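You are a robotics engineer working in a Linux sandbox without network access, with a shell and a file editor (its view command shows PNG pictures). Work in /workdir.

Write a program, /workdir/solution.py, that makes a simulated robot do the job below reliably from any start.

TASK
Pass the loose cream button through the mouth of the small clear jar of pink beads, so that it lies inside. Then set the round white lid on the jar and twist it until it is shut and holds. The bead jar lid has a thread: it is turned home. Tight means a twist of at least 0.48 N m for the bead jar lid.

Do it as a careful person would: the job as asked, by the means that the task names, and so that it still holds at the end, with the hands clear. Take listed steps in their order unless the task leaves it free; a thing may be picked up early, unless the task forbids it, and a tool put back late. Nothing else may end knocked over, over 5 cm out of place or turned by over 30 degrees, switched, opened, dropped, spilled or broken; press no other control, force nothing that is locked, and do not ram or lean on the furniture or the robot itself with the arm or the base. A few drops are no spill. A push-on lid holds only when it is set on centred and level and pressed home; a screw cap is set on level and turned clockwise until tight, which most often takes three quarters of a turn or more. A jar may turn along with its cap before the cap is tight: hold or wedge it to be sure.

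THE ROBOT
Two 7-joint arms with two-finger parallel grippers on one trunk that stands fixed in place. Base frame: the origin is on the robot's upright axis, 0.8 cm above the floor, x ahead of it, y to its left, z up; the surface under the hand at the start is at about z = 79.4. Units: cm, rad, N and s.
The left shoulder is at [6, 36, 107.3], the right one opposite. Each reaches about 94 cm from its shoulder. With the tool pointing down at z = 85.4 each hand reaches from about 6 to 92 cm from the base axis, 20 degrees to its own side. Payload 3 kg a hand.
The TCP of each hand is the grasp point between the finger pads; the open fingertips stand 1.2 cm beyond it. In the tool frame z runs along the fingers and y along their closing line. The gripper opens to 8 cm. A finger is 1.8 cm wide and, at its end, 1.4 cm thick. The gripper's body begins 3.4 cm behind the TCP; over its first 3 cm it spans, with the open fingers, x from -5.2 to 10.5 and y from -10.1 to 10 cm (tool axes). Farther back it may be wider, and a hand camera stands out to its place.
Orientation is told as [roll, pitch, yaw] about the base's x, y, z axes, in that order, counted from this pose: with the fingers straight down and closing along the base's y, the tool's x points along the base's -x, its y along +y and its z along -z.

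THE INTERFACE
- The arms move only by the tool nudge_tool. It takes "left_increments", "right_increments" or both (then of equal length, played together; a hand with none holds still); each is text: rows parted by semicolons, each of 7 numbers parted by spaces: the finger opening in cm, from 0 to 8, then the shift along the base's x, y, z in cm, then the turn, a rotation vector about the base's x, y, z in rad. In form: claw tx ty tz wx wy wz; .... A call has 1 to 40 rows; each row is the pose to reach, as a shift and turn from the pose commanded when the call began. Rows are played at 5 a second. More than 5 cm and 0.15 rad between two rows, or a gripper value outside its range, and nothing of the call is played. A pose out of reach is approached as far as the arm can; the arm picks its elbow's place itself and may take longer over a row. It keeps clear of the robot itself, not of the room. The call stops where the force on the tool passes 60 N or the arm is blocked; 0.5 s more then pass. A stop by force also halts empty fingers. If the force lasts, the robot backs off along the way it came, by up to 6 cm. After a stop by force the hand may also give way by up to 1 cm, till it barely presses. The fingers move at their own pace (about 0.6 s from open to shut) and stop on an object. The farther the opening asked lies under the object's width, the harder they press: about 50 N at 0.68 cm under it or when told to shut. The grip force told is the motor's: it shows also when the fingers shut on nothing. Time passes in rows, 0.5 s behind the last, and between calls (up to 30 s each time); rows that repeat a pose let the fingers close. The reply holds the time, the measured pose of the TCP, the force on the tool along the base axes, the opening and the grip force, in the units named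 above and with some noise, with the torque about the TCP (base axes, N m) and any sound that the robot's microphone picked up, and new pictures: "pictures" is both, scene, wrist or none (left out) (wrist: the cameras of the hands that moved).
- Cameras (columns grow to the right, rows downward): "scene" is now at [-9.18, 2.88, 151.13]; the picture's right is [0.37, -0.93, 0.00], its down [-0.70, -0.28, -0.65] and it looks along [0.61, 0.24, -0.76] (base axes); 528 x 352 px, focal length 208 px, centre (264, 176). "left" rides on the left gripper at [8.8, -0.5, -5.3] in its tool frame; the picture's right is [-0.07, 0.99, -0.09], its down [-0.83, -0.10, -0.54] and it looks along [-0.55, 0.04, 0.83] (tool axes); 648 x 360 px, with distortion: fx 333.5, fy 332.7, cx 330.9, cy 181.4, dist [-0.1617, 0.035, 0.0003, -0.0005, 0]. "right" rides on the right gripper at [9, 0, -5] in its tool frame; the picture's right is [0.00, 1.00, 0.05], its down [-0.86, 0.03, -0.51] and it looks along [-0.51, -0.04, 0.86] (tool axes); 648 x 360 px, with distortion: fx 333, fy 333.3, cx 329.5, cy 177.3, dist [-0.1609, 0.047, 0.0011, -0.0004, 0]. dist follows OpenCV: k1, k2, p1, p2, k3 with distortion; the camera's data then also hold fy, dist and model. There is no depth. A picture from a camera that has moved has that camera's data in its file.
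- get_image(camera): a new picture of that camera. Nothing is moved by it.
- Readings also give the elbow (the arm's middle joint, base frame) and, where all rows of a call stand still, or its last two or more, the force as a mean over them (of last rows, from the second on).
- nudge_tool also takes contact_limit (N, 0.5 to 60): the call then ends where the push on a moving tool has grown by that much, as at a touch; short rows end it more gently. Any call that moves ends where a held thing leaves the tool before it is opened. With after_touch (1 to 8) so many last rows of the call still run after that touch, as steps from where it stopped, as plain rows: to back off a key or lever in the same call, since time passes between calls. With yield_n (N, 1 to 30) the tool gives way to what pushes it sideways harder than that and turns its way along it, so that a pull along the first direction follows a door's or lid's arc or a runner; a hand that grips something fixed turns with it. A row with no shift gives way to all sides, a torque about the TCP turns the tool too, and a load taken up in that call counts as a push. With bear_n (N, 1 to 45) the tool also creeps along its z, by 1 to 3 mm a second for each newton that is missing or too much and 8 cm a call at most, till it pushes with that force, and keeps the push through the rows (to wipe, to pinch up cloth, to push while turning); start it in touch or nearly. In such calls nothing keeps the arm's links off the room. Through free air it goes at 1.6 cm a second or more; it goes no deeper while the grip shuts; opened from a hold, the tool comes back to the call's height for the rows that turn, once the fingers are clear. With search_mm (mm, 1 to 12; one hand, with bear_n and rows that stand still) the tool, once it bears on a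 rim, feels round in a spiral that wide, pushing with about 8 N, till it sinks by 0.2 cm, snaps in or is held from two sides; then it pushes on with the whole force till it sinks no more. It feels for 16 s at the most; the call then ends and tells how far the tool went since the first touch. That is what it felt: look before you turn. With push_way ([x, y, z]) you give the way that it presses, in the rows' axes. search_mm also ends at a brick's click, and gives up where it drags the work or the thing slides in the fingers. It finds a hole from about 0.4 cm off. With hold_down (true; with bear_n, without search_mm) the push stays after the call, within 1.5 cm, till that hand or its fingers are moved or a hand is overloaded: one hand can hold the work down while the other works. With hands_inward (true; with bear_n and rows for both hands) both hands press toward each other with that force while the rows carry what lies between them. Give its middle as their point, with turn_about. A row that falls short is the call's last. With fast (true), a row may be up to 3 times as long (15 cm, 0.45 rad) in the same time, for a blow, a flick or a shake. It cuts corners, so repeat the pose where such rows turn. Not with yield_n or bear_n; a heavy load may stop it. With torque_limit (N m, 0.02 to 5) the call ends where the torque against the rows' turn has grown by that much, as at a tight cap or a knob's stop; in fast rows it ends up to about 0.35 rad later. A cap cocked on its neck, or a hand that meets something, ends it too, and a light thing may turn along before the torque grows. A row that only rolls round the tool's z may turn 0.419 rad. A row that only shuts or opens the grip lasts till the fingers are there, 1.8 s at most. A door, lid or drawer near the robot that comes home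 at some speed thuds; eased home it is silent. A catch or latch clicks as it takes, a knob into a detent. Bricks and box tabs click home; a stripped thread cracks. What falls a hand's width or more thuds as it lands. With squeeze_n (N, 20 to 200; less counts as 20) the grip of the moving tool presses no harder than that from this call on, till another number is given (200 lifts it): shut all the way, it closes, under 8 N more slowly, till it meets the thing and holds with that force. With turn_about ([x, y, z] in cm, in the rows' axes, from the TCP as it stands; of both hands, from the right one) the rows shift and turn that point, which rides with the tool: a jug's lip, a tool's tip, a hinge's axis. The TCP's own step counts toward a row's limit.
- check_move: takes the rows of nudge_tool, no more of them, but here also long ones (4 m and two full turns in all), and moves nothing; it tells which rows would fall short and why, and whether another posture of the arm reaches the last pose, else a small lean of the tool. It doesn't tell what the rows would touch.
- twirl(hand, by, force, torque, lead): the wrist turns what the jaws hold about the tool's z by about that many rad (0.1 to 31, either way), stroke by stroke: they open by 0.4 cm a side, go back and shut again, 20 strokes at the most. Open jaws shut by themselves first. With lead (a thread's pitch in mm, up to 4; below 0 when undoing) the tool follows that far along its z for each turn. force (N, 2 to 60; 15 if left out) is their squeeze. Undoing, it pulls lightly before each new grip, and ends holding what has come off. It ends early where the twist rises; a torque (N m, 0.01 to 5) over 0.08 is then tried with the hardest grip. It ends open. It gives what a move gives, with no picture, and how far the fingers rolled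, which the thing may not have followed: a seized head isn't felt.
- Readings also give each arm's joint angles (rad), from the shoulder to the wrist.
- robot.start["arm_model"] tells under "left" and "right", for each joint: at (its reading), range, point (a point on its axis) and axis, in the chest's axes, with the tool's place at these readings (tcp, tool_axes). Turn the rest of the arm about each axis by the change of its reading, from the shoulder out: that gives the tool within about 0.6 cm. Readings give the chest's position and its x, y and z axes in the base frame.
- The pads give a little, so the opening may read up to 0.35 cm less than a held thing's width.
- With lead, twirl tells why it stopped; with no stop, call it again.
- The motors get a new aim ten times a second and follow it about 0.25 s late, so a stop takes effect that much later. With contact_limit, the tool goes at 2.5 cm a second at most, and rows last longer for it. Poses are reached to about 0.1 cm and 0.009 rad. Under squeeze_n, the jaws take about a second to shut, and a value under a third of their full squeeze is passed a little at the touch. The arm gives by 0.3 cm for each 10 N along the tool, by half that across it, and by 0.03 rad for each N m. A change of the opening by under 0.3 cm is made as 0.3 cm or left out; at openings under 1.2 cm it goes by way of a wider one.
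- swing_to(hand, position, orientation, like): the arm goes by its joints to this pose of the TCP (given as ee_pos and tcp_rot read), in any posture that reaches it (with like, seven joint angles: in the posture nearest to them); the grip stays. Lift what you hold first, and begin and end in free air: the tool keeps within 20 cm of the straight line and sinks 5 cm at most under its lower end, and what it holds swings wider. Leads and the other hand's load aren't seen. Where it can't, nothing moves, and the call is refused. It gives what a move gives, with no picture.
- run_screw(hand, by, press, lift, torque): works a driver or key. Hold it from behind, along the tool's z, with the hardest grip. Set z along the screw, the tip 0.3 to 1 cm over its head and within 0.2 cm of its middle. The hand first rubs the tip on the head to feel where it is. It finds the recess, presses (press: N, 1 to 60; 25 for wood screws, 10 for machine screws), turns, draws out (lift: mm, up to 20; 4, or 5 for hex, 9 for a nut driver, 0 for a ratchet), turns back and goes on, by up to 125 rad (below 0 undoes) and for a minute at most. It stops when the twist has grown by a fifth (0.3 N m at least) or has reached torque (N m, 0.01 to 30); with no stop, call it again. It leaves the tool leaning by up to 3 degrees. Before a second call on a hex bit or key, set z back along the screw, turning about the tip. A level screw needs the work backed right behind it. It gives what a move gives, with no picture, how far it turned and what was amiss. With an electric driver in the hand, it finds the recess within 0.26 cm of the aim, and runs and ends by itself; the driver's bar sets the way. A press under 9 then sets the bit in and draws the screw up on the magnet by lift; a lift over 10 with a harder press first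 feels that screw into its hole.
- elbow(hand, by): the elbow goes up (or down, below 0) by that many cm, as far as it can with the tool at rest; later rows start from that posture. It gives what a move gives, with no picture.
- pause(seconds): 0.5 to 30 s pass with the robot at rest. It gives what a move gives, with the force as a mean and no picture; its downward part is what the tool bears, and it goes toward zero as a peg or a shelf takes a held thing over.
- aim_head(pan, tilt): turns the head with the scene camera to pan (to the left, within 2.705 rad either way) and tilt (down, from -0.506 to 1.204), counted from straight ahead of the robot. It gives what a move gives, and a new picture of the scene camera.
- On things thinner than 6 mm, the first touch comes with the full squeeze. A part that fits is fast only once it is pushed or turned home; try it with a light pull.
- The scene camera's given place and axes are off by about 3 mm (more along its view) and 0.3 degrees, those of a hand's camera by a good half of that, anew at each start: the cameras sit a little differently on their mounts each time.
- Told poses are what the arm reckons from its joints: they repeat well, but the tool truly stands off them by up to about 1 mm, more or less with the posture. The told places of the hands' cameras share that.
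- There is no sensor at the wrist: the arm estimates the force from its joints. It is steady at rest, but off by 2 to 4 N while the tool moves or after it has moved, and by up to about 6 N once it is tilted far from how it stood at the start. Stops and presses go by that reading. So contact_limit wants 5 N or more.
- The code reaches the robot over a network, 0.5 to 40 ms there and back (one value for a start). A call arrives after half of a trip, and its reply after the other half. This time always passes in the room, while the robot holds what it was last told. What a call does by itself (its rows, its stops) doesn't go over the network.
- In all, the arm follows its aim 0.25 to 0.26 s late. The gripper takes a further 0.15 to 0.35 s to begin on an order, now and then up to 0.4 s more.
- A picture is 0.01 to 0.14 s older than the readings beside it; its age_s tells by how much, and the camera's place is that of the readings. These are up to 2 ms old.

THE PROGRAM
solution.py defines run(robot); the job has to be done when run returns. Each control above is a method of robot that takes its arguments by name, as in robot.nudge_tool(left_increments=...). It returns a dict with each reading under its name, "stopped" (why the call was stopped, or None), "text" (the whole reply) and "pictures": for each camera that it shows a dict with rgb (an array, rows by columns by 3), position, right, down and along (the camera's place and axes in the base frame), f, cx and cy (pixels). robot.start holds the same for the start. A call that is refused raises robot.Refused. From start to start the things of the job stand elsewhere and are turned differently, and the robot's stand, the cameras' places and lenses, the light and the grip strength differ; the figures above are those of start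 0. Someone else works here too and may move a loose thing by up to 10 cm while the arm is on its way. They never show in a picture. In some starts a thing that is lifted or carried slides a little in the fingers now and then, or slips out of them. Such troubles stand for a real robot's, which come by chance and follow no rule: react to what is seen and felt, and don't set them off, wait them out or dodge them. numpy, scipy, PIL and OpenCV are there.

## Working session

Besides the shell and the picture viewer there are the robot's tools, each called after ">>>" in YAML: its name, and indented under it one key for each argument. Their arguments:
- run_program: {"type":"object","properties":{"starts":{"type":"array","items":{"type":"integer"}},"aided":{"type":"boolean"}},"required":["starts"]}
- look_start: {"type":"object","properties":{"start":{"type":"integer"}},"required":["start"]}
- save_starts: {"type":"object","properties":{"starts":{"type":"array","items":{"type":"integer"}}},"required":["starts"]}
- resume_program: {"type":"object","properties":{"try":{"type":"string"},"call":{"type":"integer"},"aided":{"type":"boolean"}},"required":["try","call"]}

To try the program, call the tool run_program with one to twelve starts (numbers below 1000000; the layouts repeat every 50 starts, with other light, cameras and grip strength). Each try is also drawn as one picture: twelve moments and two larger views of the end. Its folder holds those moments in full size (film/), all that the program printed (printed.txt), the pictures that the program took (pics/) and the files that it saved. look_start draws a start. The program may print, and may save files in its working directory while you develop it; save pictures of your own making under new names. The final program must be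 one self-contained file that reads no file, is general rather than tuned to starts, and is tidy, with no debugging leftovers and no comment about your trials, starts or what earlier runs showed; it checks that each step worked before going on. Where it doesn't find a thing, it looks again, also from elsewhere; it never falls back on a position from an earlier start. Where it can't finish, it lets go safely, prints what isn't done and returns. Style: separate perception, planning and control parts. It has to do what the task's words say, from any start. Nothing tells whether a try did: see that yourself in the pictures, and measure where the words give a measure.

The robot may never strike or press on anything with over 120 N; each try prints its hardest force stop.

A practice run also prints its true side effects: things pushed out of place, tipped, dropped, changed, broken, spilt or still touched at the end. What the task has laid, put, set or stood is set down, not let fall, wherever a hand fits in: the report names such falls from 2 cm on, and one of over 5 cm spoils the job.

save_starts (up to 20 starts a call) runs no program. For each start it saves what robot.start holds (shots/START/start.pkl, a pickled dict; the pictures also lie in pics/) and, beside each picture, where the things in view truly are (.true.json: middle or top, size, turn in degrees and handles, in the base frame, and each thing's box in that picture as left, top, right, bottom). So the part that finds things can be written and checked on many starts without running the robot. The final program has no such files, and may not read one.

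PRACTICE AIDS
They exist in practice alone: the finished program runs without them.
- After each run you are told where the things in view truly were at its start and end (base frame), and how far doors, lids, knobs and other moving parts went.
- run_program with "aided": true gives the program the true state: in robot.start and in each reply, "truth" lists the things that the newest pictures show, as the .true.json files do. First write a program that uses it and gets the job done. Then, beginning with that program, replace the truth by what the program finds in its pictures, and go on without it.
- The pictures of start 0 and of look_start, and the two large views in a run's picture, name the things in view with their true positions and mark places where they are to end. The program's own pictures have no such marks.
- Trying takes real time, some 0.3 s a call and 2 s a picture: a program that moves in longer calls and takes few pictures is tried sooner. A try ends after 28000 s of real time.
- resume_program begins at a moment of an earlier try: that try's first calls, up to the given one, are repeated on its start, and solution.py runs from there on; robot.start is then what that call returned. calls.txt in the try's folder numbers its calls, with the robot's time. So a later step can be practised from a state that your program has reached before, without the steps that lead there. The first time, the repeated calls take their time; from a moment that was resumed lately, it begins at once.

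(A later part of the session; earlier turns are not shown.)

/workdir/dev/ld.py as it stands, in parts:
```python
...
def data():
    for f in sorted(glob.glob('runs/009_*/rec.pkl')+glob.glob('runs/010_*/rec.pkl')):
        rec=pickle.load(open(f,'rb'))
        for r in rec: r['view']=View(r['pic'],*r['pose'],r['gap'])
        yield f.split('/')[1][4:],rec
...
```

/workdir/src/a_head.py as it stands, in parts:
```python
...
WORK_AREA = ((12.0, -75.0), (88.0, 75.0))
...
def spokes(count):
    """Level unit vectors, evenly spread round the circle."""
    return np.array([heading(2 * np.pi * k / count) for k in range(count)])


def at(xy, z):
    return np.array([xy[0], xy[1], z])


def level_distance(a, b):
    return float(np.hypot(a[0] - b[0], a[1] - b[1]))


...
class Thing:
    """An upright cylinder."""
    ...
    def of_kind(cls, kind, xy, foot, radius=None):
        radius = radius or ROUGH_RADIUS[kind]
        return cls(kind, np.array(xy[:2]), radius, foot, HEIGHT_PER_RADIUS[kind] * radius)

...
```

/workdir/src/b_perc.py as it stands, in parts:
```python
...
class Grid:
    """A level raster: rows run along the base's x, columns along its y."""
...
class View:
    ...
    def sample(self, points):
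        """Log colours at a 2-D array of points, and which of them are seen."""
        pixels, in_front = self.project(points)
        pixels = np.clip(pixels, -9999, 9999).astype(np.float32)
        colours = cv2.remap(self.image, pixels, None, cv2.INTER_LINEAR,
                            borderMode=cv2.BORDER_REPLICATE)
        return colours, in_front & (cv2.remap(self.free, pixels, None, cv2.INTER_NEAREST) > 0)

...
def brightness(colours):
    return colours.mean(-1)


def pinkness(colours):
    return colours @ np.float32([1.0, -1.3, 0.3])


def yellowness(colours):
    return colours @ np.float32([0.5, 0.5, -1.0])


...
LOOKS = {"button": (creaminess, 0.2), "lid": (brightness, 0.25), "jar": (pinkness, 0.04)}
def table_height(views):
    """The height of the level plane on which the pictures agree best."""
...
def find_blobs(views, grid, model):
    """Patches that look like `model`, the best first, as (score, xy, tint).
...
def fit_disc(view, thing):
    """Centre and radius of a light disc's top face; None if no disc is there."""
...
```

```bash
cd /workdir && ls && ls dev src runs && cat src/a_head.py
```

```text
dev
pics
runs
shots
solution.py
src
start0
view
dev:
base.py
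cams.py
geo.py
ld.py
lst.py
mont.py
show.py
t1.py
t2.py
t3.py

runs:
003_start0
004_start0
005_start0
006_start0
007_start0
008_start0
009_start13
009_start2
009_start4
009_start7
010_start1
010_start17
010_start18
010_start3
010_start30
010_start5
010_start6
010_start9

src:
a_head.py
b_perc.py
"""Put the cream button into the bead jar, then screw the white lid on tight.

The hands' cameras find the things. One hand lets the button in at the jar's
mouth, one seats the lid and turns it home; then one hand holds the jar from
the side while the other tightens the lid against a measured twist.

Units are cm, rad, N and N m, in the robot's base frame. The file has four
parts: geometry, perception, planning and control.
"""
from dataclasses import dataclass, field, replace
from itertools import product

import cv2
import numpy as np
from scipy import ndimage, optimize
from scipy.spatial import cKDTree
from scipy.spatial.transform import Rotation

# =============================================================================
# Geometry
# =============================================================================

UP = np.array([0.0, 0.0, 1.0])
FINGERS_DOWN = np.diag([-1.0, 1.0, -1.0])
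FINGERTIP = 1.2                 # beyond the TCP
PAD_HALF_WIDTH = 0.9
WIDE_OPEN = 8.0
WORK_AREA = ((12.0, -75.0), (88.0, 75.0))

# Rough radii, used until a thing has been measured.
ROUGH_RADIUS = {"button": 1.1, "lid": 2.65, "jar": 2.65}
# Heights as multiples of the thing's radius; the jar is as wide as its lid.
HEIGHT_PER_RADIUS = {"button": 0.3, "lid": 0.46, "jar": 2.52}


def heading(angle):
    return np.array([np.cos(angle), np.sin(angle), 0.0])


def spokes(count):
    """Level unit vectors, evenly spread round the circle."""
    return np.array([heading(2 * np.pi * k / count) for k in range(count)])


def at(xy, z):
    return np.array([xy[0], xy[1], z])


def level_distance(a, b):
    return float(np.hypot(a[0] - b[0], a[1] - b[1]))


@dataclass(frozen=True)
class Pose:
    """A tool pose whose closing line is level.

    yaw is not wrapped, so it also tells which way round the wrist has gone.
    lean tips the tool about the closing line; above 0 the camera rises.
    """
    position: np.ndarray
    yaw: float
    lean: float = 0.0

    @classmethod
    def placing(cls, tool_point, target, yaw, lean=0.0):
        """The pose that puts a point of the tool frame at `target`."""
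        pose = cls(np.array(target, float), yaw, lean)
        return pose.shifted(-pose.axes @ tool_point)

    @property
    def axes(self):
        return Rotation.from_euler("yz", [self.lean, self.yaw]).as_matrix() @ FINGERS_DOWN

    def shifted(self, shift):
        return replace(self, position=self.position + shift)

    def at_height(self, z):
        return replace(self, position=at(self.position, z))

    def to_base(self, tool_points):
        return self.position + np.asarray(tool_points) @ self.axes.T

    def steps_to(self, goal, stride, turn):
        """Evenly spaced poses from here to `goal`, without this one."""
        shift, yaw, lean = goal.position - self.position, goal.yaw - self.yaw, goal.lean - self.lean
        count = int(np.ceil(max(np.linalg.norm(shift) / stride, np.hypot(yaw, lean) / turn, 1)))
        return [Pose(self.position + part * shift, self.yaw + part * yaw, self.lean + part * lean)
                for part in np.arange(1, count + 1) / count]


@dataclass
class Thing:
    """An upright cylinder."""
    kind: str
    xy: np.ndarray
    radius: float
    foot: float
    height: float

    @classmethod
    def of_kind(cls, kind, xy, foot, radius=None):
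        radius = radius or ROUGH_RADIUS[kind]
        return cls(kind, np.array(xy[:2]), radius, foot, HEIGHT_PER_RADIUS[kind] * radius)

    @property
    def top(self):
        return self.foot + self.height


@dataclass
class Scene:
    """What is known of the table and of the things on it."""
    table: float = None
    button: Thing = None
    lid: Thing = None
    jar: Thing = None
    glasses: list = field(default_factory=list)

    def obstacles(self, *but):
        things = [self.button, self.lid, self.jar] + self.glasses
        return [t for t in things if t is not None and t.kind not in but]
```

```bash
cd /workdir && cat src/b_perc.py
```

```text
# =============================================================================
# Perception
# =============================================================================

class Grid:
    """A level raster: rows run along the base's x, columns along its y."""

    def __init__(self, low, high, step):
        self.low, self.step = np.array(low, float), step
        xs, ys = (np.arange(a, b + step / 2, step) for a, b in zip(low, high))
        self.xy = np.stack(np.meshgrid(xs, ys, indexing="ij"), -1)
        self.shape = self.xy.shape[:2]

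    @classmethod
    def around(cls, xy, half, step):
        return cls(np.array(xy[:2]) - half, np.array(xy[:2]) + half, step)

    def peaks(self, score, least, apart):
        """Local maxima above `least` as (value, cell), the best first."""
        top = ndimage.maximum_filter(score, 2 * int(apart / self.step) + 1)
        cells = zip(*np.nonzero((score == top) & (score > least)))
        return sorted(((float(score[c]), c) for c in cells), reverse=True)


class View:
    """One picture of a hand's camera, with the camera's pose and lens."""

    def __init__(self, picture, tcp, tool_axes, gap):
        self.image = np.log(picture["rgb"].astype(np.float32) + 8.0)
        self.eye = np.array(picture["position"], float)
        self.axes = np.array([picture[k] for k in ("right", "down", "along")], float)
        self.focal = np.array([picture["f"], picture.get("fy", picture["f"])])
        self.centre = np.array([picture["cx"], picture["cy"]]) - 0.5
        self.dist = picture.get("dist", np.zeros(5))
        self.free = np.ones(self.image.shape[:2], np.uint8)  # 0 where a finger is
        outline = ((-0.15, 1.4), (1.6, 1.4), (-0.15, -2.0), (3.0, -2.0), (3.0, -3.5))
        for side in (-1, 1):
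            corners = [(x, side * (gap / 2 + y), z) for x in (-1.1, 1.1) for y, z in outline]
            pixels, _ = self.project(tcp + np.array(corners) @ tool_axes.T)
            cv2.fillConvexPoly(self.free, cv2.convexHull(pixels.astype(np.int32)), 0)

    def project(self, points):
        """Pixels of points, and whether the lens model holds for them."""
        local = (points - self.eye) @ self.axes.T
        depth = np.maximum(local[..., 2], 0.1)
        x, y = local[..., 0] / depth, local[..., 1] / depth
        in_front = (local[..., 2] > 0.1) & (x * x + y * y < 2.2)
        r2 = np.minimum(x * x + y * y, 2.2)
        k1, k2, p1, p2, k3 = self.dist
        radial = 1 + r2 * (k1 + r2 * (k2 + r2 * k3))
        u = x * radial + 2 * p1 * x * y + p2 * (r2 + 2 * x * x)
        v = y * radial + 2 * p2 * x * y + p1 * (r2 + 2 * y * y)
        return np.stack([u, v], -1) * self.focal + self.centre, in_front

    def sample(self, points):
        """Log colours at a 2-D array of points, and which of them are seen."""
        pixels, in_front = self.project(points)
        pixels = np.clip(pixels, -9999, 9999).astype(np.float32)
        colours = cv2.remap(self.image, pixels, None, cv2.INTER_LINEAR,
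                            borderMode=cv2.BORDER_REPLICATE)
        return colours, in_front & (cv2.remap(self.free, pixels, None, cv2.INTER_NEAREST) > 0)

    def from_above(self, grid, z):
        """The picture laid out on the level plane at height z."""
        return self.sample(np.dstack([grid.xy, np.full(grid.shape, z)]))


def blur(image, sigma):
    return cv2.GaussianBlur(image, (0, 0), sigma)


def brightness(colours):
    return colours.mean(-1)


def pinkness(colours):
    return colours @ np.float32([1.0, -1.3, 0.3])


def yellowness(colours):
    return colours @ np.float32([0.5, 0.5, -1.0])


def creaminess(colours):
    return brightness(colours) + yellowness(colours) - pinkness(colours)


# What sets each thing off from its surroundings, and by how much at least.
LOOKS = {"button": (creaminess, 0.2), "lid": (brightness, 0.25), "jar": (pinkness, 0.04)}


def table_height(views):
    """The height of the level plane on which the pictures agree best."""
    def agreement(z, step):
        grid = Grid(*WORK_AREA, step)
        total, squares, count = (np.zeros(grid.shape) for _ in range(3))
        for view in views:
            colours, seen = view.from_above(grid, z)
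            grey = brightness(colours)
            detail = np.tanh((blur(grey, 0.8) - blur(grey, 2.5)) / 0.03) * seen
            total += detail
            squares += detail ** 2
            count += seen
        return (total ** 2 - squares).sum() / max((squares * (count - 1)).sum(), 1e-6)

    rough = max(np.arange(60.0, 96.0, 1.5), key=lambda z: agreement(z, 1.0))
    heights = rough + np.arange(-1.8, 1.9, 0.3)
    scores = np.array([agreement(z, 0.4) for z in heights])
    weights = np.maximum(scores - np.sort(scores)[-5], 1e-9)
    return float(heights @ weights / weights.sum())


def mosaic(views, grid, z):
    """The mean of the pictures on a level plane, and where any of them sees."""
    total, count = np.zeros(grid.shape + (3,), np.float32), np.zeros(grid.shape, np.float32)
    for view in views:
        colours, seen = view.from_above(grid, z)
        shared = seen & (count > 0)
        if shared.sum() > 200:  # Even out exposure and colour cast.
            colours = colours + np.median(total[shared] / count[shared, None] - colours[shared], 0)
        total += colours * seen[..., None]
        count += seen
    return total / np.maximum(count, 1)[..., None], count > 0


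def blob_score(values, seen, grid, radius):
    """By how much a round patch exceeds its surroundings on nearly all sides."""
    inner, outer = 0.6 * radius, 1.25 * radius + 0.35
    values = np.where(seen, blur(values, 0.1 * radius / grid.step + 0.5), np.nan)

    def shifted(offset):
        return ndimage.shift(values, -offset[:2] / grid.step, order=0, cval=np.nan)

    steps = [np.minimum(values, shifted(inner * way)) - shifted(outer * way) for way in spokes(16)]
    return np.sort(np.nan_to_num(steps), 0)[1:6].mean(0)


def find_blobs(views, grid, model):
    """Patches that look like `model`, the best first, as (score, xy, tint).

    The tint is the patch's colour against the whitest part of the pictures.
    """
    channel, least = LOOKS[model.kind]
    z = model.foot + 0.3 * model.height if model.kind == "jar" else model.top
    colours, seen = mosaic(views, grid, z)
    if not seen.any():
        return []
    score = blob_score(channel(colours), seen, grid, model.radius)
    shades = colours[seen]
    white = np.median(shades[brightness(shades) >= np.percentile(brightness(shades), 97)], 0)
    tint = blur(colours, 0.3 * model.radius / grid.step) - white
    blobs = []
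    for value, cell in grid.peaks(score, least, 3.0):
        near = np.linalg.norm(grid.xy - grid.xy[cell], axis=2) < model.radius
        blobs.append((value, grid.xy[near & (score > 0.7 * value)].mean(0), tint[cell]))
    return blobs


def find_anywhere(views, model, away_from=()):
    """Where in the work area the thing most likely is, or None."""
    def likeness(score, xy, tint):
        if any(level_distance(xy, other.xy) < other.radius + 0.5 for other in away_from):
            return 0.0
        if model.kind == "jar":  # Pink, not red.
            return score * (0.08 < pinkness(tint) < 0.5 and yellowness(tint) < 0.22)
        nearest = sorted(views, key=lambda view: level_distance(view.eye, xy))[:4]
        return score * any(fit_disc(view, replace(model, xy=xy)) for view in nearest)

    blobs = find_blobs(views, Grid(*WORK_AREA, 0.2), model)[:8]
    rated = [(likeness(*blob), blob[1]) for blob in blobs]
    score, xy = max(rated, key=lambda pair: pair[0], default=(0.0, None))
    return xy if score > 0 else None


def find_near(view, thing, within):
    """Where the thing shows within so many cm of its known place, or None."""
    grid = Grid.around(thing.xy, within + 2 * thing.radius + 1, 0.1)
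    for _, xy, _ in find_blobs([view], grid, thing):
        if level_distance(xy, thing.xy) > within:
            continue
        if thing.kind == "jar":
            return xy
        disc = fit_disc(view, replace(thing, xy=xy))
        if disc:
            return disc[0]
    return None


def fit_disc(view, thing):
    """Centre and radius of a light disc's top face; None if no disc is there."""
    xy, radius = thing.xy, thing.radius
    channel = LOOKS[thing.kind][0]
    for spread in (0.4, 0.2):
        ways = spokes(72)
        # Only the edge that faces away from the camera stands against the background.
        ways = ways[ways[:, :2] @ (view.eye[:2] - xy) < 1.3 * radius]
        radii = radius * np.linspace(1 - spread, 1 + spread, 81)
        colours, seen = view.sample(at(xy, thing.top) + ways[:, None] * radii[:, None])
        fall = -ndimage.gaussian_filter1d(np.exp(channel(colours)), 3.0, axis=1, order=1, mode="nearest")
        edge = (xy + ways[:, :2] * radii[fall.argmax(1), None])[seen.all(1)]
        if len(edge) < 24:
            return None
        fit = optimize.least_squares(lambda c: np.linalg.norm(edge - c[:2], axis=1) - c[2],
                                     [*xy, radius], loss="cauchy", f_scale=0.04)
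        xy, radius = fit.x[:2], float(fit.x[2])
        if abs(radius / thing.radius - 1) > 0.22:
            return None
    return (xy, radius) if np.mean(np.abs(fit.fun) < 0.03 + 0.015 * radius) > 0.75 else None


def fit_mouth(view, jar):
    """Centre of the concentric rings that the jar's rim shows from above, or None."""
    rings = spokes(90)[:, None] * np.arange(0.68 * jar.radius, 1.04 * jar.radius, 0.02)[:, None]

    def roundness(xy):
        colours, seen = view.sample(rings + at(xy, jar.top))
        fine, broad = (ndimage.gaussian_filter1d(brightness(colours), sigma, axis=1, order=1, mode="nearest")
                       for sigma in (1.3, 6.0))
        profile = (np.tanh((fine - broad) / 0.015) * seen).mean(0)
        return float(np.sqrt((profile ** 2).mean()))

    xy = jar.xy
    for half, step in ((0.8, 0.04), (0.05, 0.01)):
        xy = max(Grid.around(xy, half, step).xy.reshape(-1, 2), key=roundness)
    print("   mouth", round(roundness(xy), 2), np.round(xy - jar.xy, 2))  # DEV
    return xy if roundness(xy) > 0.17 else None


def shows_button_inside(view, jar, button):
    """Whether a cream patch of the button's size lies on the beads."""
    grid = Grid.around(jar.xy, jar.radius, 0.05)
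    colours, seen = view.from_above(grid, jar.foot + 0.5 * jar.height)
    inside = seen & (np.linalg.norm(grid.xy - jar.xy, axis=2) < 0.9 * jar.radius)
    if not inside.any():
        return False
    colours = blur(colours, 2.0)
    cream = (yellowness(colours) - 2 * pinkness(colours))
    lit = inside & (brightness(colours) > np.percentile(brightness(colours)[inside], 35))
    patch = lit & (cream > np.percentile(cream[lit], 30) + 0.25)
    labels, _ = ndimage.label(ndimage.binary_opening(patch, iterations=2))
    area = max(np.bincount(labels.ravel())[1:], default=0) * grid.step ** 2
    print("   button area", round(area / (np.pi * button.radius ** 2), 2))  # DEV
    return area > 0.25 * np.pi * button.radius ** 2


def find_glasses(views, table):
    """Upright glasses, found by the thin dark circle of their rims."""
    grid = Grid(*WORK_AREA, 0.2)
    kernel = Grid.around((0, 0), 5.6, grid.step).xy
    reach = np.linalg.norm(kernel, axis=2) + 1e-6
    nx, ny = kernel[..., 0] / reach, kernel[..., 1] / reach
    best, size = np.zeros(grid.shape), np.zeros(grid.shape + (2,))
    for height in np.arange(8.0, 12.1, 0.4):
        lines = dark_lines(views, grid, table + height)
        for radius in np.arange(3.3, 5.0, 0.15):
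            ring = np.exp(-0.5 * ((reach - radius) / 0.1) ** 2)
            ring /= ring.sum()
            score = sum(cv2.filter2D(part, -1, ring * weight, borderType=cv2.BORDER_CONSTANT)
                        for part, weight in zip(lines, (nx * nx, 2 * nx * ny, ny * ny)))
            size[score > best] = radius, height
            best = np.maximum(best, score)
    return [Thing("glass", grid.xy[cell], size[cell][0] + 0.4, table, size[cell][1] + 0.6)
            for _, cell in grid.peaks(best, 0.45, 6.0)]


def dark_lines(views, grid, z):
    """Second derivatives of brightness on a level plane, summed over the views."""
    lines, count = np.zeros((3,) + grid.shape, np.float32), np.zeros(grid.shape, np.float32)
    for view in views:
        colours, seen = view.from_above(grid, z)
        seen &= np.linalg.norm(grid.xy - view.eye[:2], axis=2) < 1.2 * (view.eye[2] - z)
        if seen.any():
            grey = blur(brightness(colours), 1.0)
            xx, xy, yy = (cv2.Sobel(grey, -1, k, 2 - k) for k in range(3))
            strength = np.sqrt(xx ** 2 + 2 * xy ** 2 + yy ** 2)
            lines += np.array([xx, xy, yy]) * seen / (strength + 2 * np.median(strength[seen]) + 1e-6)
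            count += seen
    return lines / np.sqrt(np.maximum(count, 2))
```

```bash
cd /workdir && cat dev/base.py dev/ld.py dev/t2.py dev/lst.py; cat solution.py
```

```text
import numpy as np, cv2, pickle
from scipy.spatial.transform import Rotation as Ro
np.set_printoptions(precision=2,suppress=True,linewidth=200)
DOWN=np.diag([-1.,1,-1])
def rz(a): return Ro.from_rotvec([0,0,a]).as_matrix()
def ry(a): return Ro.from_rotvec([0,a,0]).as_matrix()
def att(yaw,lean=0.0):
    # lean>0 raises the camera side
    return rz(yaw)@ry(lean)@DOWN
class Bot:
    def __init__(s,robot):
        s.r=robot; s.last=robot.start; s.n=0
    def pose(s,h):
        return np.array(s.last[h+'_ee_pos']),Ro.from_euler('xyz',s.last[h+'_tcp_rot']).as_matrix()@DOWN
    def gap(s,h): return s.last[h+'_finger_gap']
    def rows(s,h,p,R,gap,step=4.0,ang=0.13):
        p0,R0=s.pose(h)
        d=np.zeros(3) if p is None else np.array(p)-p0
        w=np.zeros(3) if R is None else Ro.from_matrix(R@R0.T).as_rotvec()
        n=int(max(1,np.ceil(np.linalg.norm(d)/step),np.ceil(np.linalg.norm(w)/ang)))
        return '; '.join(' '.join('%.4f'%v for v in [gap,*(d*k/n),*(w*k/n)]) for k in range(1,n+1))
    def go(s,h,p,R,gap,step=4.0,ang=0.13,**kw):
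        s.last=s.r.nudge_tool(**{h+'_increments':s.rows(h,p,R,gap,step,ang)},**kw)
        s.say(h); return s.last
    def raw(s,h,rows,**kw):
        s.last=s.r.nudge_tool(**{h+'_increments':'; '.join(' '.join('%.4f'%v for v in r) for r in rows)},**kw)
        s.say(h); return s.last
    def swing(s,h,p,R,**kw):
        s.last=s.r.swing_to(hand=h,position=[float(v) for v in p],orientation=[float(v) for v in Ro.from_matrix(R@DOWN).as_euler('xyz')],**kw)
        s.say(h); return s.last
    def say(s,h):
        l=s.last
        print(l['clock'],h,l[h+'_ee_pos'],l[h+'_tcp_rot'],'F',l[h+'_contact_force'],'T',l[h+'_ft_torque'],'gap',l[h+'_finger_gap'],l[h+'_grasp_force'],'q',l[h+'_joint angles'],'STOP:',l['stopped'],[x for x in l['text'].split('\n') if not x.startswith(('left_','right_','clock','chest','head','left joints','right joints','stopped'))])
    def pic(s,c,tag=None):
        r=s.r.get_image(camera=c); p=r['pictures'][c]
        return p
def truth(d):
    return {t['name']:t for t in d['truth'] if 'centre' in t} if isinstance(d['truth'],list) else {t['name']:t for t in d['truth']['things'] if 'centre' in t}
import glob,pickle,sys,time
exec(open('src/a_head.py').read()); exec(open('src/b_perc.py').read())
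sys.path.insert(0,'dev'); from mont import mont
np.set_printoptions(precision=2,suppress=True,linewidth=200)
def data():
    for f in sorted(glob.glob('runs/009_*/rec.pkl')+glob.glob('runs/010_*/rec.pkl')):
        rec=pickle.load(open(f,'rb'))
        for r in rec: r['view']=View(r['pic'],*r['pose'],r['gap'])
        yield f.split('/')[1][4:],rec
def show(l): return (255*np.clip((np.exp(l)-8)/255,0,1)**0.6)[...,::-1].astype(np.uint8)
exec(open('dev/ld.py').read())
NM={'lid':'bead jar lid','button':'button','jar':'bead jar'}
for n,rec in data():
    V=[r['view'] for r in rec[:8]];T=rec[7]['truth']
    z=table_height(V);o=n+' '
    for k in NM:
        xy=find_anywhere(V,Thing.of_kind(k,(0,0),z)); o+=f"{k} {None if xy is None else round(level_distance(xy,T[NM[k]]['centre']),2)} "
    for r in rec[8:]:
        k={'nadir':'jar'}.get(r['tag'],r['tag']);c=np.array(r['truth'][NM[k]]['centre'][:2]);t=Thing.of_kind(k,c+[1,1],z)
        xy=find_near(r['view'],t,6); o+=f"| {r['tag']} {None if xy is None else round(level_distance(xy,c),2)} "
        if r['tag']=='nadir' and xy is not None:
            import io,contextlib; f=io.StringIO()
            with contextlib.redirect_stdout(f): m=fit_mouth(r['view'],replace(t,xy=xy))
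            o+=f"{None if m is None else m-c} s{f.getvalue().split()[1]}"
    print(o)
import json,pickle,sys,glob,os
for s in sorted(int(os.path.basename(p)) for p in glob.glob('shots/*')):
    d=pickle.load(open(f'shots/{s}/start.pkl','rb'))
    T={}
    for c in ['scene','left','right']:
        for t in json.load(open(f'shots/{s}/pics/000_{c}.true.json'))['things']:
            if 'centre' in t: T[t['name']]=t
    print(s,'L',d['left_ee_pos'],d['left_tcp_rot'],'R',d['right_ee_pos'],d['right_tcp_rot'],d['head pan, tilt'],d['chest position'])
    for n in ['button','bead jar','bead jar lid']:
        t=T.get(n)
        print('    ',n,t and (t['centre'],t['size'],t['tilt'],t['foot_top_z']))
    print('     others',[(n,t['centre'],t.get('size')) for n,t in T.items() if n not in['button','bead jar','bead jar lid'] and 'stamp' not in n and 'ink' not in n])
import numpy as np, cv2, pickle
from scipy.spatial.transform import Rotation as Ro
np.set_printoptions(precision=2,suppress=True,linewidth=200)
DOWN=np.diag([-1.,1,-1])
def rz(a): return Ro.from_rotvec([0,0,a]).as_matrix()
def ry(a): return Ro.from_rotvec([0,a,0]).as_matrix()
def att(yaw,lean=0.0):
    # lean>0 raises the camera side
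    return rz(yaw)@ry(lean)@DOWN
class Bot:
    def __init__(s,robot):
        s.r=robot; s.last=robot.start; s.n=0
    def pose(s,h):
        return np.array(s.last[h+'_ee_pos']),Ro.from_euler('xyz',s.last[h+'_tcp_rot']).as_matrix()@DOWN
    def gap(s,h): return s.last[h+'_finger_gap']
    def rows(s,h,p,R,gap,step=4.0,ang=0.13):
        p0,R0=s.pose(h)
        d=np.zeros(3) if p is None else np.array(p)-p0
        w=np.zeros(3) if R is None else Ro.from_matrix(R@R0.T).as_rotvec()
        n=int(max(1,np.ceil(np.linalg.norm(d)/step),np.ceil(np.linalg.norm(w)/ang)))
        return '; '.join(' '.join('%.4f'%v for v in [gap,*(d*k/n),*(w*k/n)]) for k in range(1,n+1))
    def go(s,h,p,R,gap,step=4.0,ang=0.13,**kw):
        s.last=s.r.nudge_tool(**{h+'_increments':s.rows(h,p,R,gap,step,ang)},**kw)
        s.say(h); return s.last
    def raw(s,h,rows,**kw):
        s.last=s.r.nudge_tool(**{h+'_increments':'; '.join(' '.join('%.4f'%v for v in r) for r in rows)},**kw)
        s.say(h); return s.last
    def swing(s,h,p,R,**kw):
        s.last=s.r.swing_to(hand=h,position=[float(v) for v in p],orientation=[float(v) for v in Ro.from_matrix(R@DOWN).as_euler('xyz')],**kw)
        s.say(h); return s.last
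    def say(s,h):
        l=s.last
        print(l['clock'],h,l[h+'_ee_pos'],l[h+'_tcp_rot'],'F',l[h+'_contact_force'],'T',l[h+'_ft_torque'],'gap',l[h+'_finger_gap'],l[h+'_grasp_force'],'q',l[h+'_joint angles'],'STOP:',l['stopped'],[x for x in l['text'].split('\n') if not x.startswith(('left_','right_','clock','chest','head','left joints','right joints','stopped'))])
    def pic(s,c,tag=None):
        r=s.r.get_image(camera=c); p=r['pictures'][c]
        return p
def truth(d):
    return {t['name']:t for t in d['truth'] if 'centre' in t} if isinstance(d['truth'],list) else {t['name']:t for t in d['truth']['things'] if 'centre' in t}
def run(robot):
    b=Bot(robot); b.say=lambda h:(print(h,b.last['stopped']) if b.last['stopped'] else None)
    T=truth(robot.start); rec=[]; H=np.pi/2
    mount={}
    for h in ['left','right']:
        p,R=b.pose(h); c=robot.start['pictures'][h]
        mount[h]=(R.T@(c['position']-p),R.T@c['along'])
    def campose(h,c,yaw,tilt):
        m,a=mount[h]; R=att(yaw,np.arctan2(-a[0],a[2])-tilt)
        return np.array(c)-R@m,R
    def snap(h,tag):
        r=robot.get_image(camera=h); t=truth(r); T.update(t)
        rec.append(dict(tag=tag,hand=h,pic=r['pictures'][h],pose=b.pose(h),gap=b.gap(h),truth=dict(T)))
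    for h in ['left','right']:
        p,_=b.pose(h); b.go(h,[p[0],p[1],max(p[2],112)],None,8)
    for x,tilt,yl,yr in [(30,0.35,42,-42),(30,0.35,15,-15),(48,0.2,2,-48),(48,0.2,30,-24)]:
        for h,y in [('right',yr),('left',yl)] if yr<-30 else [('left',yl),('right',yr)]:
            b.go(h,*campose(h,[x,y,122],0,tilt),8)
        robot.pause(seconds=0.5)
        for h in ['left','right']: snap(h,'survey')
    J=np.array(T['bead jar']['centre']); L=np.array(T['bead jar lid']['centre']); B=np.array(T['button']['centre'])
    z0,zt=T['bead jar']['foot_top_z']
    b.go('right',[35,-48,z0+32],att(0),8)
    b.go('left',[B[0],B[1],z0+20],att(0),4)
    b.go('left',[B[0],B[1],z0+13],att(0),4); snap('left','button')
    b.go('left',[B[0],B[1],z0+20],att(0),4)
    b.go('left',[35,48,z0+32],att(0),8)
    b.go('right',[L[0],L[1],z0+20],att(0),8)
    b.go('right',[L[0],L[1],z0+13],att(0),8); snap('right','lid')
    J=np.array(T['bead jar']['centre'])
    b.go('right',[J[0],J[1],z0+14],att(0),8); snap('right','jar')
    J=np.array(T['bead jar']['centre'])
    az=np.arctan2(J[1]+36,J[0]-6)
    for yaw in [az-H,az+H]:
        b.go('right',[J[0],J[1],z0+14],att(az),8)
        b.go('right',[J[0],J[1],z0+13],att(yaw),8); snap('right','jar')
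        b.go('right',*campose('right',[J[0],J[1],z0+19],yaw,0.2),8);robot.pause(seconds=0.5); snap('right','nadir')
    pickle.dump(rec,open('rec.pkl','wb'))
```

```bash
cd /workdir && cat > dev/t4.py <<'E'
exec(open('dev/ld.py').read())
NM={'lid':'bead jar lid','button':'button','jar':'bead jar'}
def fit_dbg(view, thing):
    xy, radius = thing.xy, thing.radius
    channel = LOOKS[thing.kind][0]
    px=np.linalg.norm(at(xy,thing.top)-view.eye)/view.focal[0]
    for spread in (0.4, 0.2):
        ways = spokes(72)
        ways = ways[ways[:, :2] @ (view.eye[:2] - xy) < 1.3 * radius]
        radii = radius * np.linspace(1 - spread, 1 + spread, 81)
        colours, seen = view.sample(at(xy, thing.top) + ways[:, None] * radii[:, None])
        sig=max(3.0,0.7*px/(radii[1]-radii[0]))
        fall = -ndimage.gaussian_filter1d(np.exp(channel(colours)), sig, axis=1, order=1, mode="nearest")
        edge = (xy + ways[:, :2] * radii[fall.argmax(1), None])[seen.all(1)]
        if len(edge) < 24:
            return 'few'
        fit = optimize.least_squares(lambda c: np.linalg.norm(edge - c[:2], axis=1) - c[2],
                                     [*xy, radius], loss="cauchy", f_scale=0.04)
        xy, radius = fit.x[:2], float(fit.x[2])
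        if abs(radius / thing.radius - 1) > 0.4:
            return 'r%.2f'%radius
    return 'r%.2f q%.2f px%.2f'%(radius,np.mean(np.abs(fit.fun) < 0.03 + 0.015 * radius),px)
for n,rec in data():
    V=[r['view'] for r in rec[:8]];T=rec[7]['truth']
    z=table_height(V)
    m=Thing.of_kind('button',(0,0),z)
    print(n,T['button']['size'])
    for s,xy,tint in find_blobs(V,Grid(*WORK_AREA,0.2),m)[:4]:
        near=sorted(V,key=lambda v: level_distance(v.eye,xy))[:4]
        print('   %.2f d%.1f Y%.2f P%.2f B%.2f'%(s,level_distance(xy,T['button']['centre']),yellowness(tint),pinkness(tint),brightness(tint)),[fit_dbg(v,replace(m,xy=xy)) for v in near])
E
python dev/t4.py
```

```text
start13 [2.4, 2.3, 0.4]
   1.11 d0.3 Y0.15 P-0.00 B0.01 ['r1.12 q1.00 px0.11', 'r1.14 q1.00 px0.13', 'r1.14 q1.00 px0.13', 'r1.11 q1.00 px0.13']
   0.64 d74.4 Y-0.01 P0.00 B-0.06 ['few', 'r0.84 q1.00 px0.21', 'few', 'few']
   0.60 d60.6 Y0.08 P0.07 B-0.16 ['r0.87 q0.70 px0.15', 'few', 'few', 'few']
start2 [2.4, 2.3, 0.4]
   1.19 d0.2 Y0.13 P0.01 B-0.08 ['r1.14 q1.00 px0.14', 'r1.12 q1.00 px0.16', 'r1.13 q1.00 px0.17', 'r1.14 q1.00 px0.17']
   0.34 d48.5 Y0.28 P0.07 B-0.40 ['few', 'few', 'few', 'r0.91 q0.49 px0.16']
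   0.26 d101.9 Y0.21 P0.04 B-0.40 ['r1.01 q0.57 px0.14', 'r1.03 q0.57 px0.16', 'r1.33 q0.43 px0.19', 'few']
start4 [2.3, 2.3, 0.4]
   1.04 d0.3 Y0.13 P0.01 B0.03 ['r1.12 q1.00 px0.15', 'r1.13 q1.00 px0.16', 'r1.13 q1.00 px0.14', 'r1.13 q0.97 px0.17']
   0.25 d33.4 Y0.32 P0.02 B-0.70 ['r1.80', 'r0.65', 'few', 'few']
start7 [2.1, 2.1, 0.3]
   0.83 d0.3 Y0.16 P0.02 B-0.26 ['r1.01 q1.00 px0.15', 'r1.02 q1.00 px0.15', 'r1.01 q1.00 px0.15', 'r1.00 q0.97 px0.16']
   0.40 d84.8 Y0.12 P0.16 B-0.23 ['r1.91', 'r0.80 q0.84 px0.19', 'r1.12 q0.46 px0.20', 'r0.79 q0.84 px0.23']
   0.25 d89.6 Y-0.06 P0.06 B-0.56 ['r0.80 q0.38 px0.19', 'few', 'r1.17 q0.46 px0.22', 'few']
   0.22 d79.8 Y0.05 P-0.02 B-0.58 ['r2.85', 'few', 'r1.26 q0.38 px0.21', 'r0.81 q0.92 px0.24']
start1 [2.0, 2.0, 0.3]
   0.91 d0.1 Y0.16 P0.02 B-0.38 ['r0.96 q1.00 px0.16', 'r1.00 q1.00 px0.15', 'r0.99 q1.00 px0.17', 'r0.96 q1.00 px0.19']
   0.63 d71.7 Y0.05 P0.01 B-0.41 ['few', 'r1.15 q0.56 px0.21', 'few', 'few']
   0.60 d61.5 Y0.01 P0.02 B-0.21 ['r1.92', 'few', 'r1.51 q0.54 px0.21', 'few']
   0.51 d56.6 Y0.02 P0.00 B-0.29 ['r0.96 q0.97 px0.16', 'few', 'r1.41 q0.53 px0.19', 'few']
start17 [2.3, 2.2, 0.4]
   0.79 d0.1 Y0.13 P0.02 B-0.11 ['r1.10 q1.00 px0.12', 'r1.10 q1.00 px0.13', 'r1.10 q1.00 px0.13', 'r1.11 q1.00 px0.14']
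   0.43 d88.4 Y0.08 P0.12 B-0.41 ['r0.92 q0.73 px0.16', 'r1.81', 'r0.89 q0.73 px0.20', 'few']
   0.27 d33.4 Y0.19 P0.10 B-0.47 ['few', 'few', 'few', 'few']
   0.24 d21.0 Y0.25 P0.12 B-0.75 ['few', 'few', 'few', 'few']
start18 [2.1, 2.0, 0.3]
   0.88 d0.1 Y0.12 P0.01 B-0.06 ['r1.02 q1.00 px0.18', 'r0.99 q1.00 px0.20', 'r1.01 q1.00 px0.21', 'r0.97 q1.00 px0.21']
   0.29 d89.7 Y0.02 P0.05 B-0.03 ['r1.07 q0.54 px0.16', 'r1.78', 'r1.04 q0.68 px0.19', 'r0.87 q0.68 px0.22']
   0.21 d97.3 Y0.01 P0.00 B-0.15 ['r1.16 q0.54 px0.17', 'few', 'r1.43 q0.56 px0.21', 'few']
start3 [2.3, 2.3, 0.4]
   0.88 d0.1 Y0.12 P0.01 B-0.05 ['r1.07 q1.00 px0.12', 'r1.07 q1.00 px0.13', 'few', 'few']
   0.44 d100.4 Y0.02 P-0.00 B-0.22 ['few', 'few', 'r1.05 q0.95 px0.19', 'r1.06 q0.83 px0.24']
   0.31 d100.9 Y-0.06 P-0.03 B-0.67 ['few', 'few', 'r1.54', 'r1.21 q0.56 px0.24']
   0.25 d79.1 Y0.02 P-0.01 B-0.61 ['r0.84 q0.78 px0.13', 'few', 'r0.82 q1.00 px0.16', 'few']
start30 [2.4, 2.3, 0.4]
   1.09 d0.3 Y0.13 P-0.00 B0.07 ['r1.14 q1.00 px0.13', 'r1.14 q1.00 px0.13', 'r1.14 q1.00 px0.14', 'few']
   0.38 d82.8 Y0.09 P0.10 B-0.24 ['r0.97 q0.70 px0.18', 'few', 'r0.92 q0.72 px0.23', 'few']
   0.25 d36.6 Y0.23 P0.01 B-0.24 ['few', 'few', 'few', 'few']
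   0.21 d56.1 Y0.24 P0.03 B-0.53 ['r0.64', 'few', 'few', 'few']
start5 [2.3, 2.3, 0.4]
   0.89 d0.5 Y0.14 P-0.00 B-0.25 ['r1.11 q1.00 px0.13', 'r1.13 q1.00 px0.16', 'r1.13 q1.00 px0.17', 'r1.13 q1.00 px0.16']
   0.47 d62.5 Y0.06 P0.10 B-0.18 ['r0.97 q0.76 px0.16', 'few', 'r0.82 q0.86 px0.21', 'r0.78 q0.78 px0.25']
   0.35 d71.5 Y0.01 P0.01 B-0.25 ['few', 'r0.94 q0.97 px0.25', 'few', 'few']
   0.34 d63.7 Y0.04 P-0.00 B-0.41 ['r1.15 q0.86 px0.19', 'few', 'r1.43 q0.64 px0.24', 'few']
start6 [2.3, 2.2, 0.4]
   0.81 d0.1 Y0.12 P0.01 B-0.11 ['r1.10 q1.00 px0.15', 'r1.10 q1.00 px0.13', 'r1.12 q1.00 px0.14', 'r1.10 q1.00 px0.18']
   0.45 d67.4 Y0.07 P0.14 B-0.18 ['few', 'r0.72 q0.43 px0.20', 'few', 'r0.95 q0.69 px0.24']
start9 [2.0, 2.0, 0.3]
   0.83 d0.3 Y0.13 P0.01 B-0.27 ['r1.00 q1.00 px0.14', 'r1.00 q1.00 px0.16', 'r0.99 q1.00 px0.17', 'r0.97 q1.00 px0.17']
   0.35 d91.2 Y0.07 P0.12 B-0.15 ['r1.24 q0.65 px0.18', 'few', 'r1.09 q0.83 px0.22', 'few']
   0.30 d101.9 Y-0.06 P-0.03 B-0.17 ['r1.10 q0.51 px0.19', 'few', 'r0.81 q0.76 px0.23', 'few']
   0.20 d45.0 Y0.31 P0.07 B-0.99 ['r0.81 q0.78 px0.21', 'few', 'r0.87 q0.94 px0.25', 'few']
```

```bash
cd /workdir && python - <<'E'
s=open('src/b_perc.py').read()
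s=s.replace('''    channel = LOOKS[thing.kind][0]
    for spread in (0.4, 0.2):''','''    channel = LOOKS[thing.kind][0]
    pixel = np.linalg.norm(at(xy, thing.top) - view.eye) / view.focal[0]
    for spread in (0.4, 0.2):''')
s=s.replace('''        fall = -ndimage.gaussian_filter1d(np.exp(channel(colours)), 3.0, axis=1, order=1, mode="nearest")
''','''        sigma = max(3.0, 0.7 * pixel / (radii[1] - radii[0]))
        fall = -ndimage.gaussian_filter1d(np.exp(channel(colours)), sigma, axis=1, order=1, mode="nearest")
''')
s=s.replace('''        nearest = sorted(views, key=lambda view: level_distance(view.eye, xy))[:4]
        return score * any(fit_disc(view, replace(model, xy=xy)) for view in nearest)
''','''        if model.kind == "button" and (yellowness(tint) < 0.05 or pinkness(tint) > 0.08):
            return 0.0
        nearest = sorted(views, key=lambda view: level_distance(view.eye, xy))[:4]
        discs = sum(fit_disc(view, replace(model, xy=xy)) is not None for view in nearest)
        return score * min(discs, 2)
''')
open('src/b_perc.py','w').write(s)
E
time python dev/t2.py
```

```text
start13 lid 0.44 button 0.33 jar 0.41 | button 0.44 | lid 0.39 | jar 0.05 | jar 0.16 | nadir 0.25 [-0.01  0.22] s0.5| jar 0.17 | nadir 0.45 [ 0.15 -0.26] s0.51
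start2 lid 0.31 button 0.2 jar 0.3 | button 0.19 | lid 0.08 | jar 1.01 | jar 0.3 | nadir 0.15 [-0.02 -0.07] s0.53| jar 0.6 | nadir 0.08 [ 0.05 -0.09] s0.58
start4 lid 0.48 button 0.29 jar 0.4 | button 0.14 | lid 0.27 | jar 0.51 | jar 0.22 | nadir 0.46 [0.14 0.18] s0.45| jar 0.65 | nadir 0.31 [-0.23 -0.14] s0.44
start7 lid 0.57 button 0.28 jar 0.13 | button 0.27 | lid 0.43 | jar 0.6 | jar 0.26 | nadir 0.31 [-0.12  0.15] s0.49| jar 0.2 | nadir 0.25 [ 0.01 -0.2 ] s0.57
start1 lid 0.2 button 0.1 jar 0.18 | button 0.27 | lid 0.02 | jar 0.19 | jar 0.27 | nadir 0.46 [ 0.23 -0.12] s0.33| jar 0.21 | nadir 0.07 [-0.05 -0.05] s0.42
start17 lid 0.34 button 0.15 jar 0.17 | button 0.12 | lid 0.3 | jar 0.12 | jar 0.29 | nadir 0.25 [0.12 0.12] s0.51| jar 0.16 | nadir 0.14 [-0.11 -0.07] s0.56
start18 lid 0.26 button 0.11 jar 0.41 | button 0.23 | lid 0.21 | jar 0.36 | jar 0.33 | nadir 0.37 [0.27 0.08] s0.38| jar 0.17 | nadir 0.3 [-0.29 -0.07] s0.49
start3 lid 0.18 button 0.07 jar 0.08 | button 0.16 | lid 0.41 | jar 0.36 | jar 0.33 | nadir 0.27 [-0.15 -0.08] s0.5| jar 0.34 | nadir 0.28 [0.16 0.17] s0.6
start30 lid 0.23 button 0.27 jar 0.16 | button 0.11 | lid 0.14 | jar 0.08 | jar 0.04 | nadir 0.07 [0.17 0.09] s0.23| jar 0.09 | nadir 0.14 [0.16 0.09] s0.23
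start5 lid 0.42 button 0.45 jar 0.1 | button 0.48 | lid 0.14 | jar 0.23 | jar 0.44 | nadir 0.16 [0.02 0.14] s0.49| jar 0.16 | nadir 0.25 [-0.14  0.02] s0.58
start6 lid 0.22 button 0.09 jar 0.13 | button 0.12 | lid 0.08 | jar 0.29 | jar 0.26 | nadir 0.09 [-0.   -0.03] s0.52| jar 0.37 | nadir 0.12 [ 0.15 -0.  ] s0.59
start9 lid 0.31 button 0.25 jar 0.02 | button 0.25 | lid 0.4 | jar 0.14 | jar 0.19 | nadir 0.08 [0.09 0.03] s0.3| jar 0.53 | nadir 0.17 [-0.01 -0.08] s0.31
real	0m42.006s
user	0m41.994s
sys	0m0.603s
```

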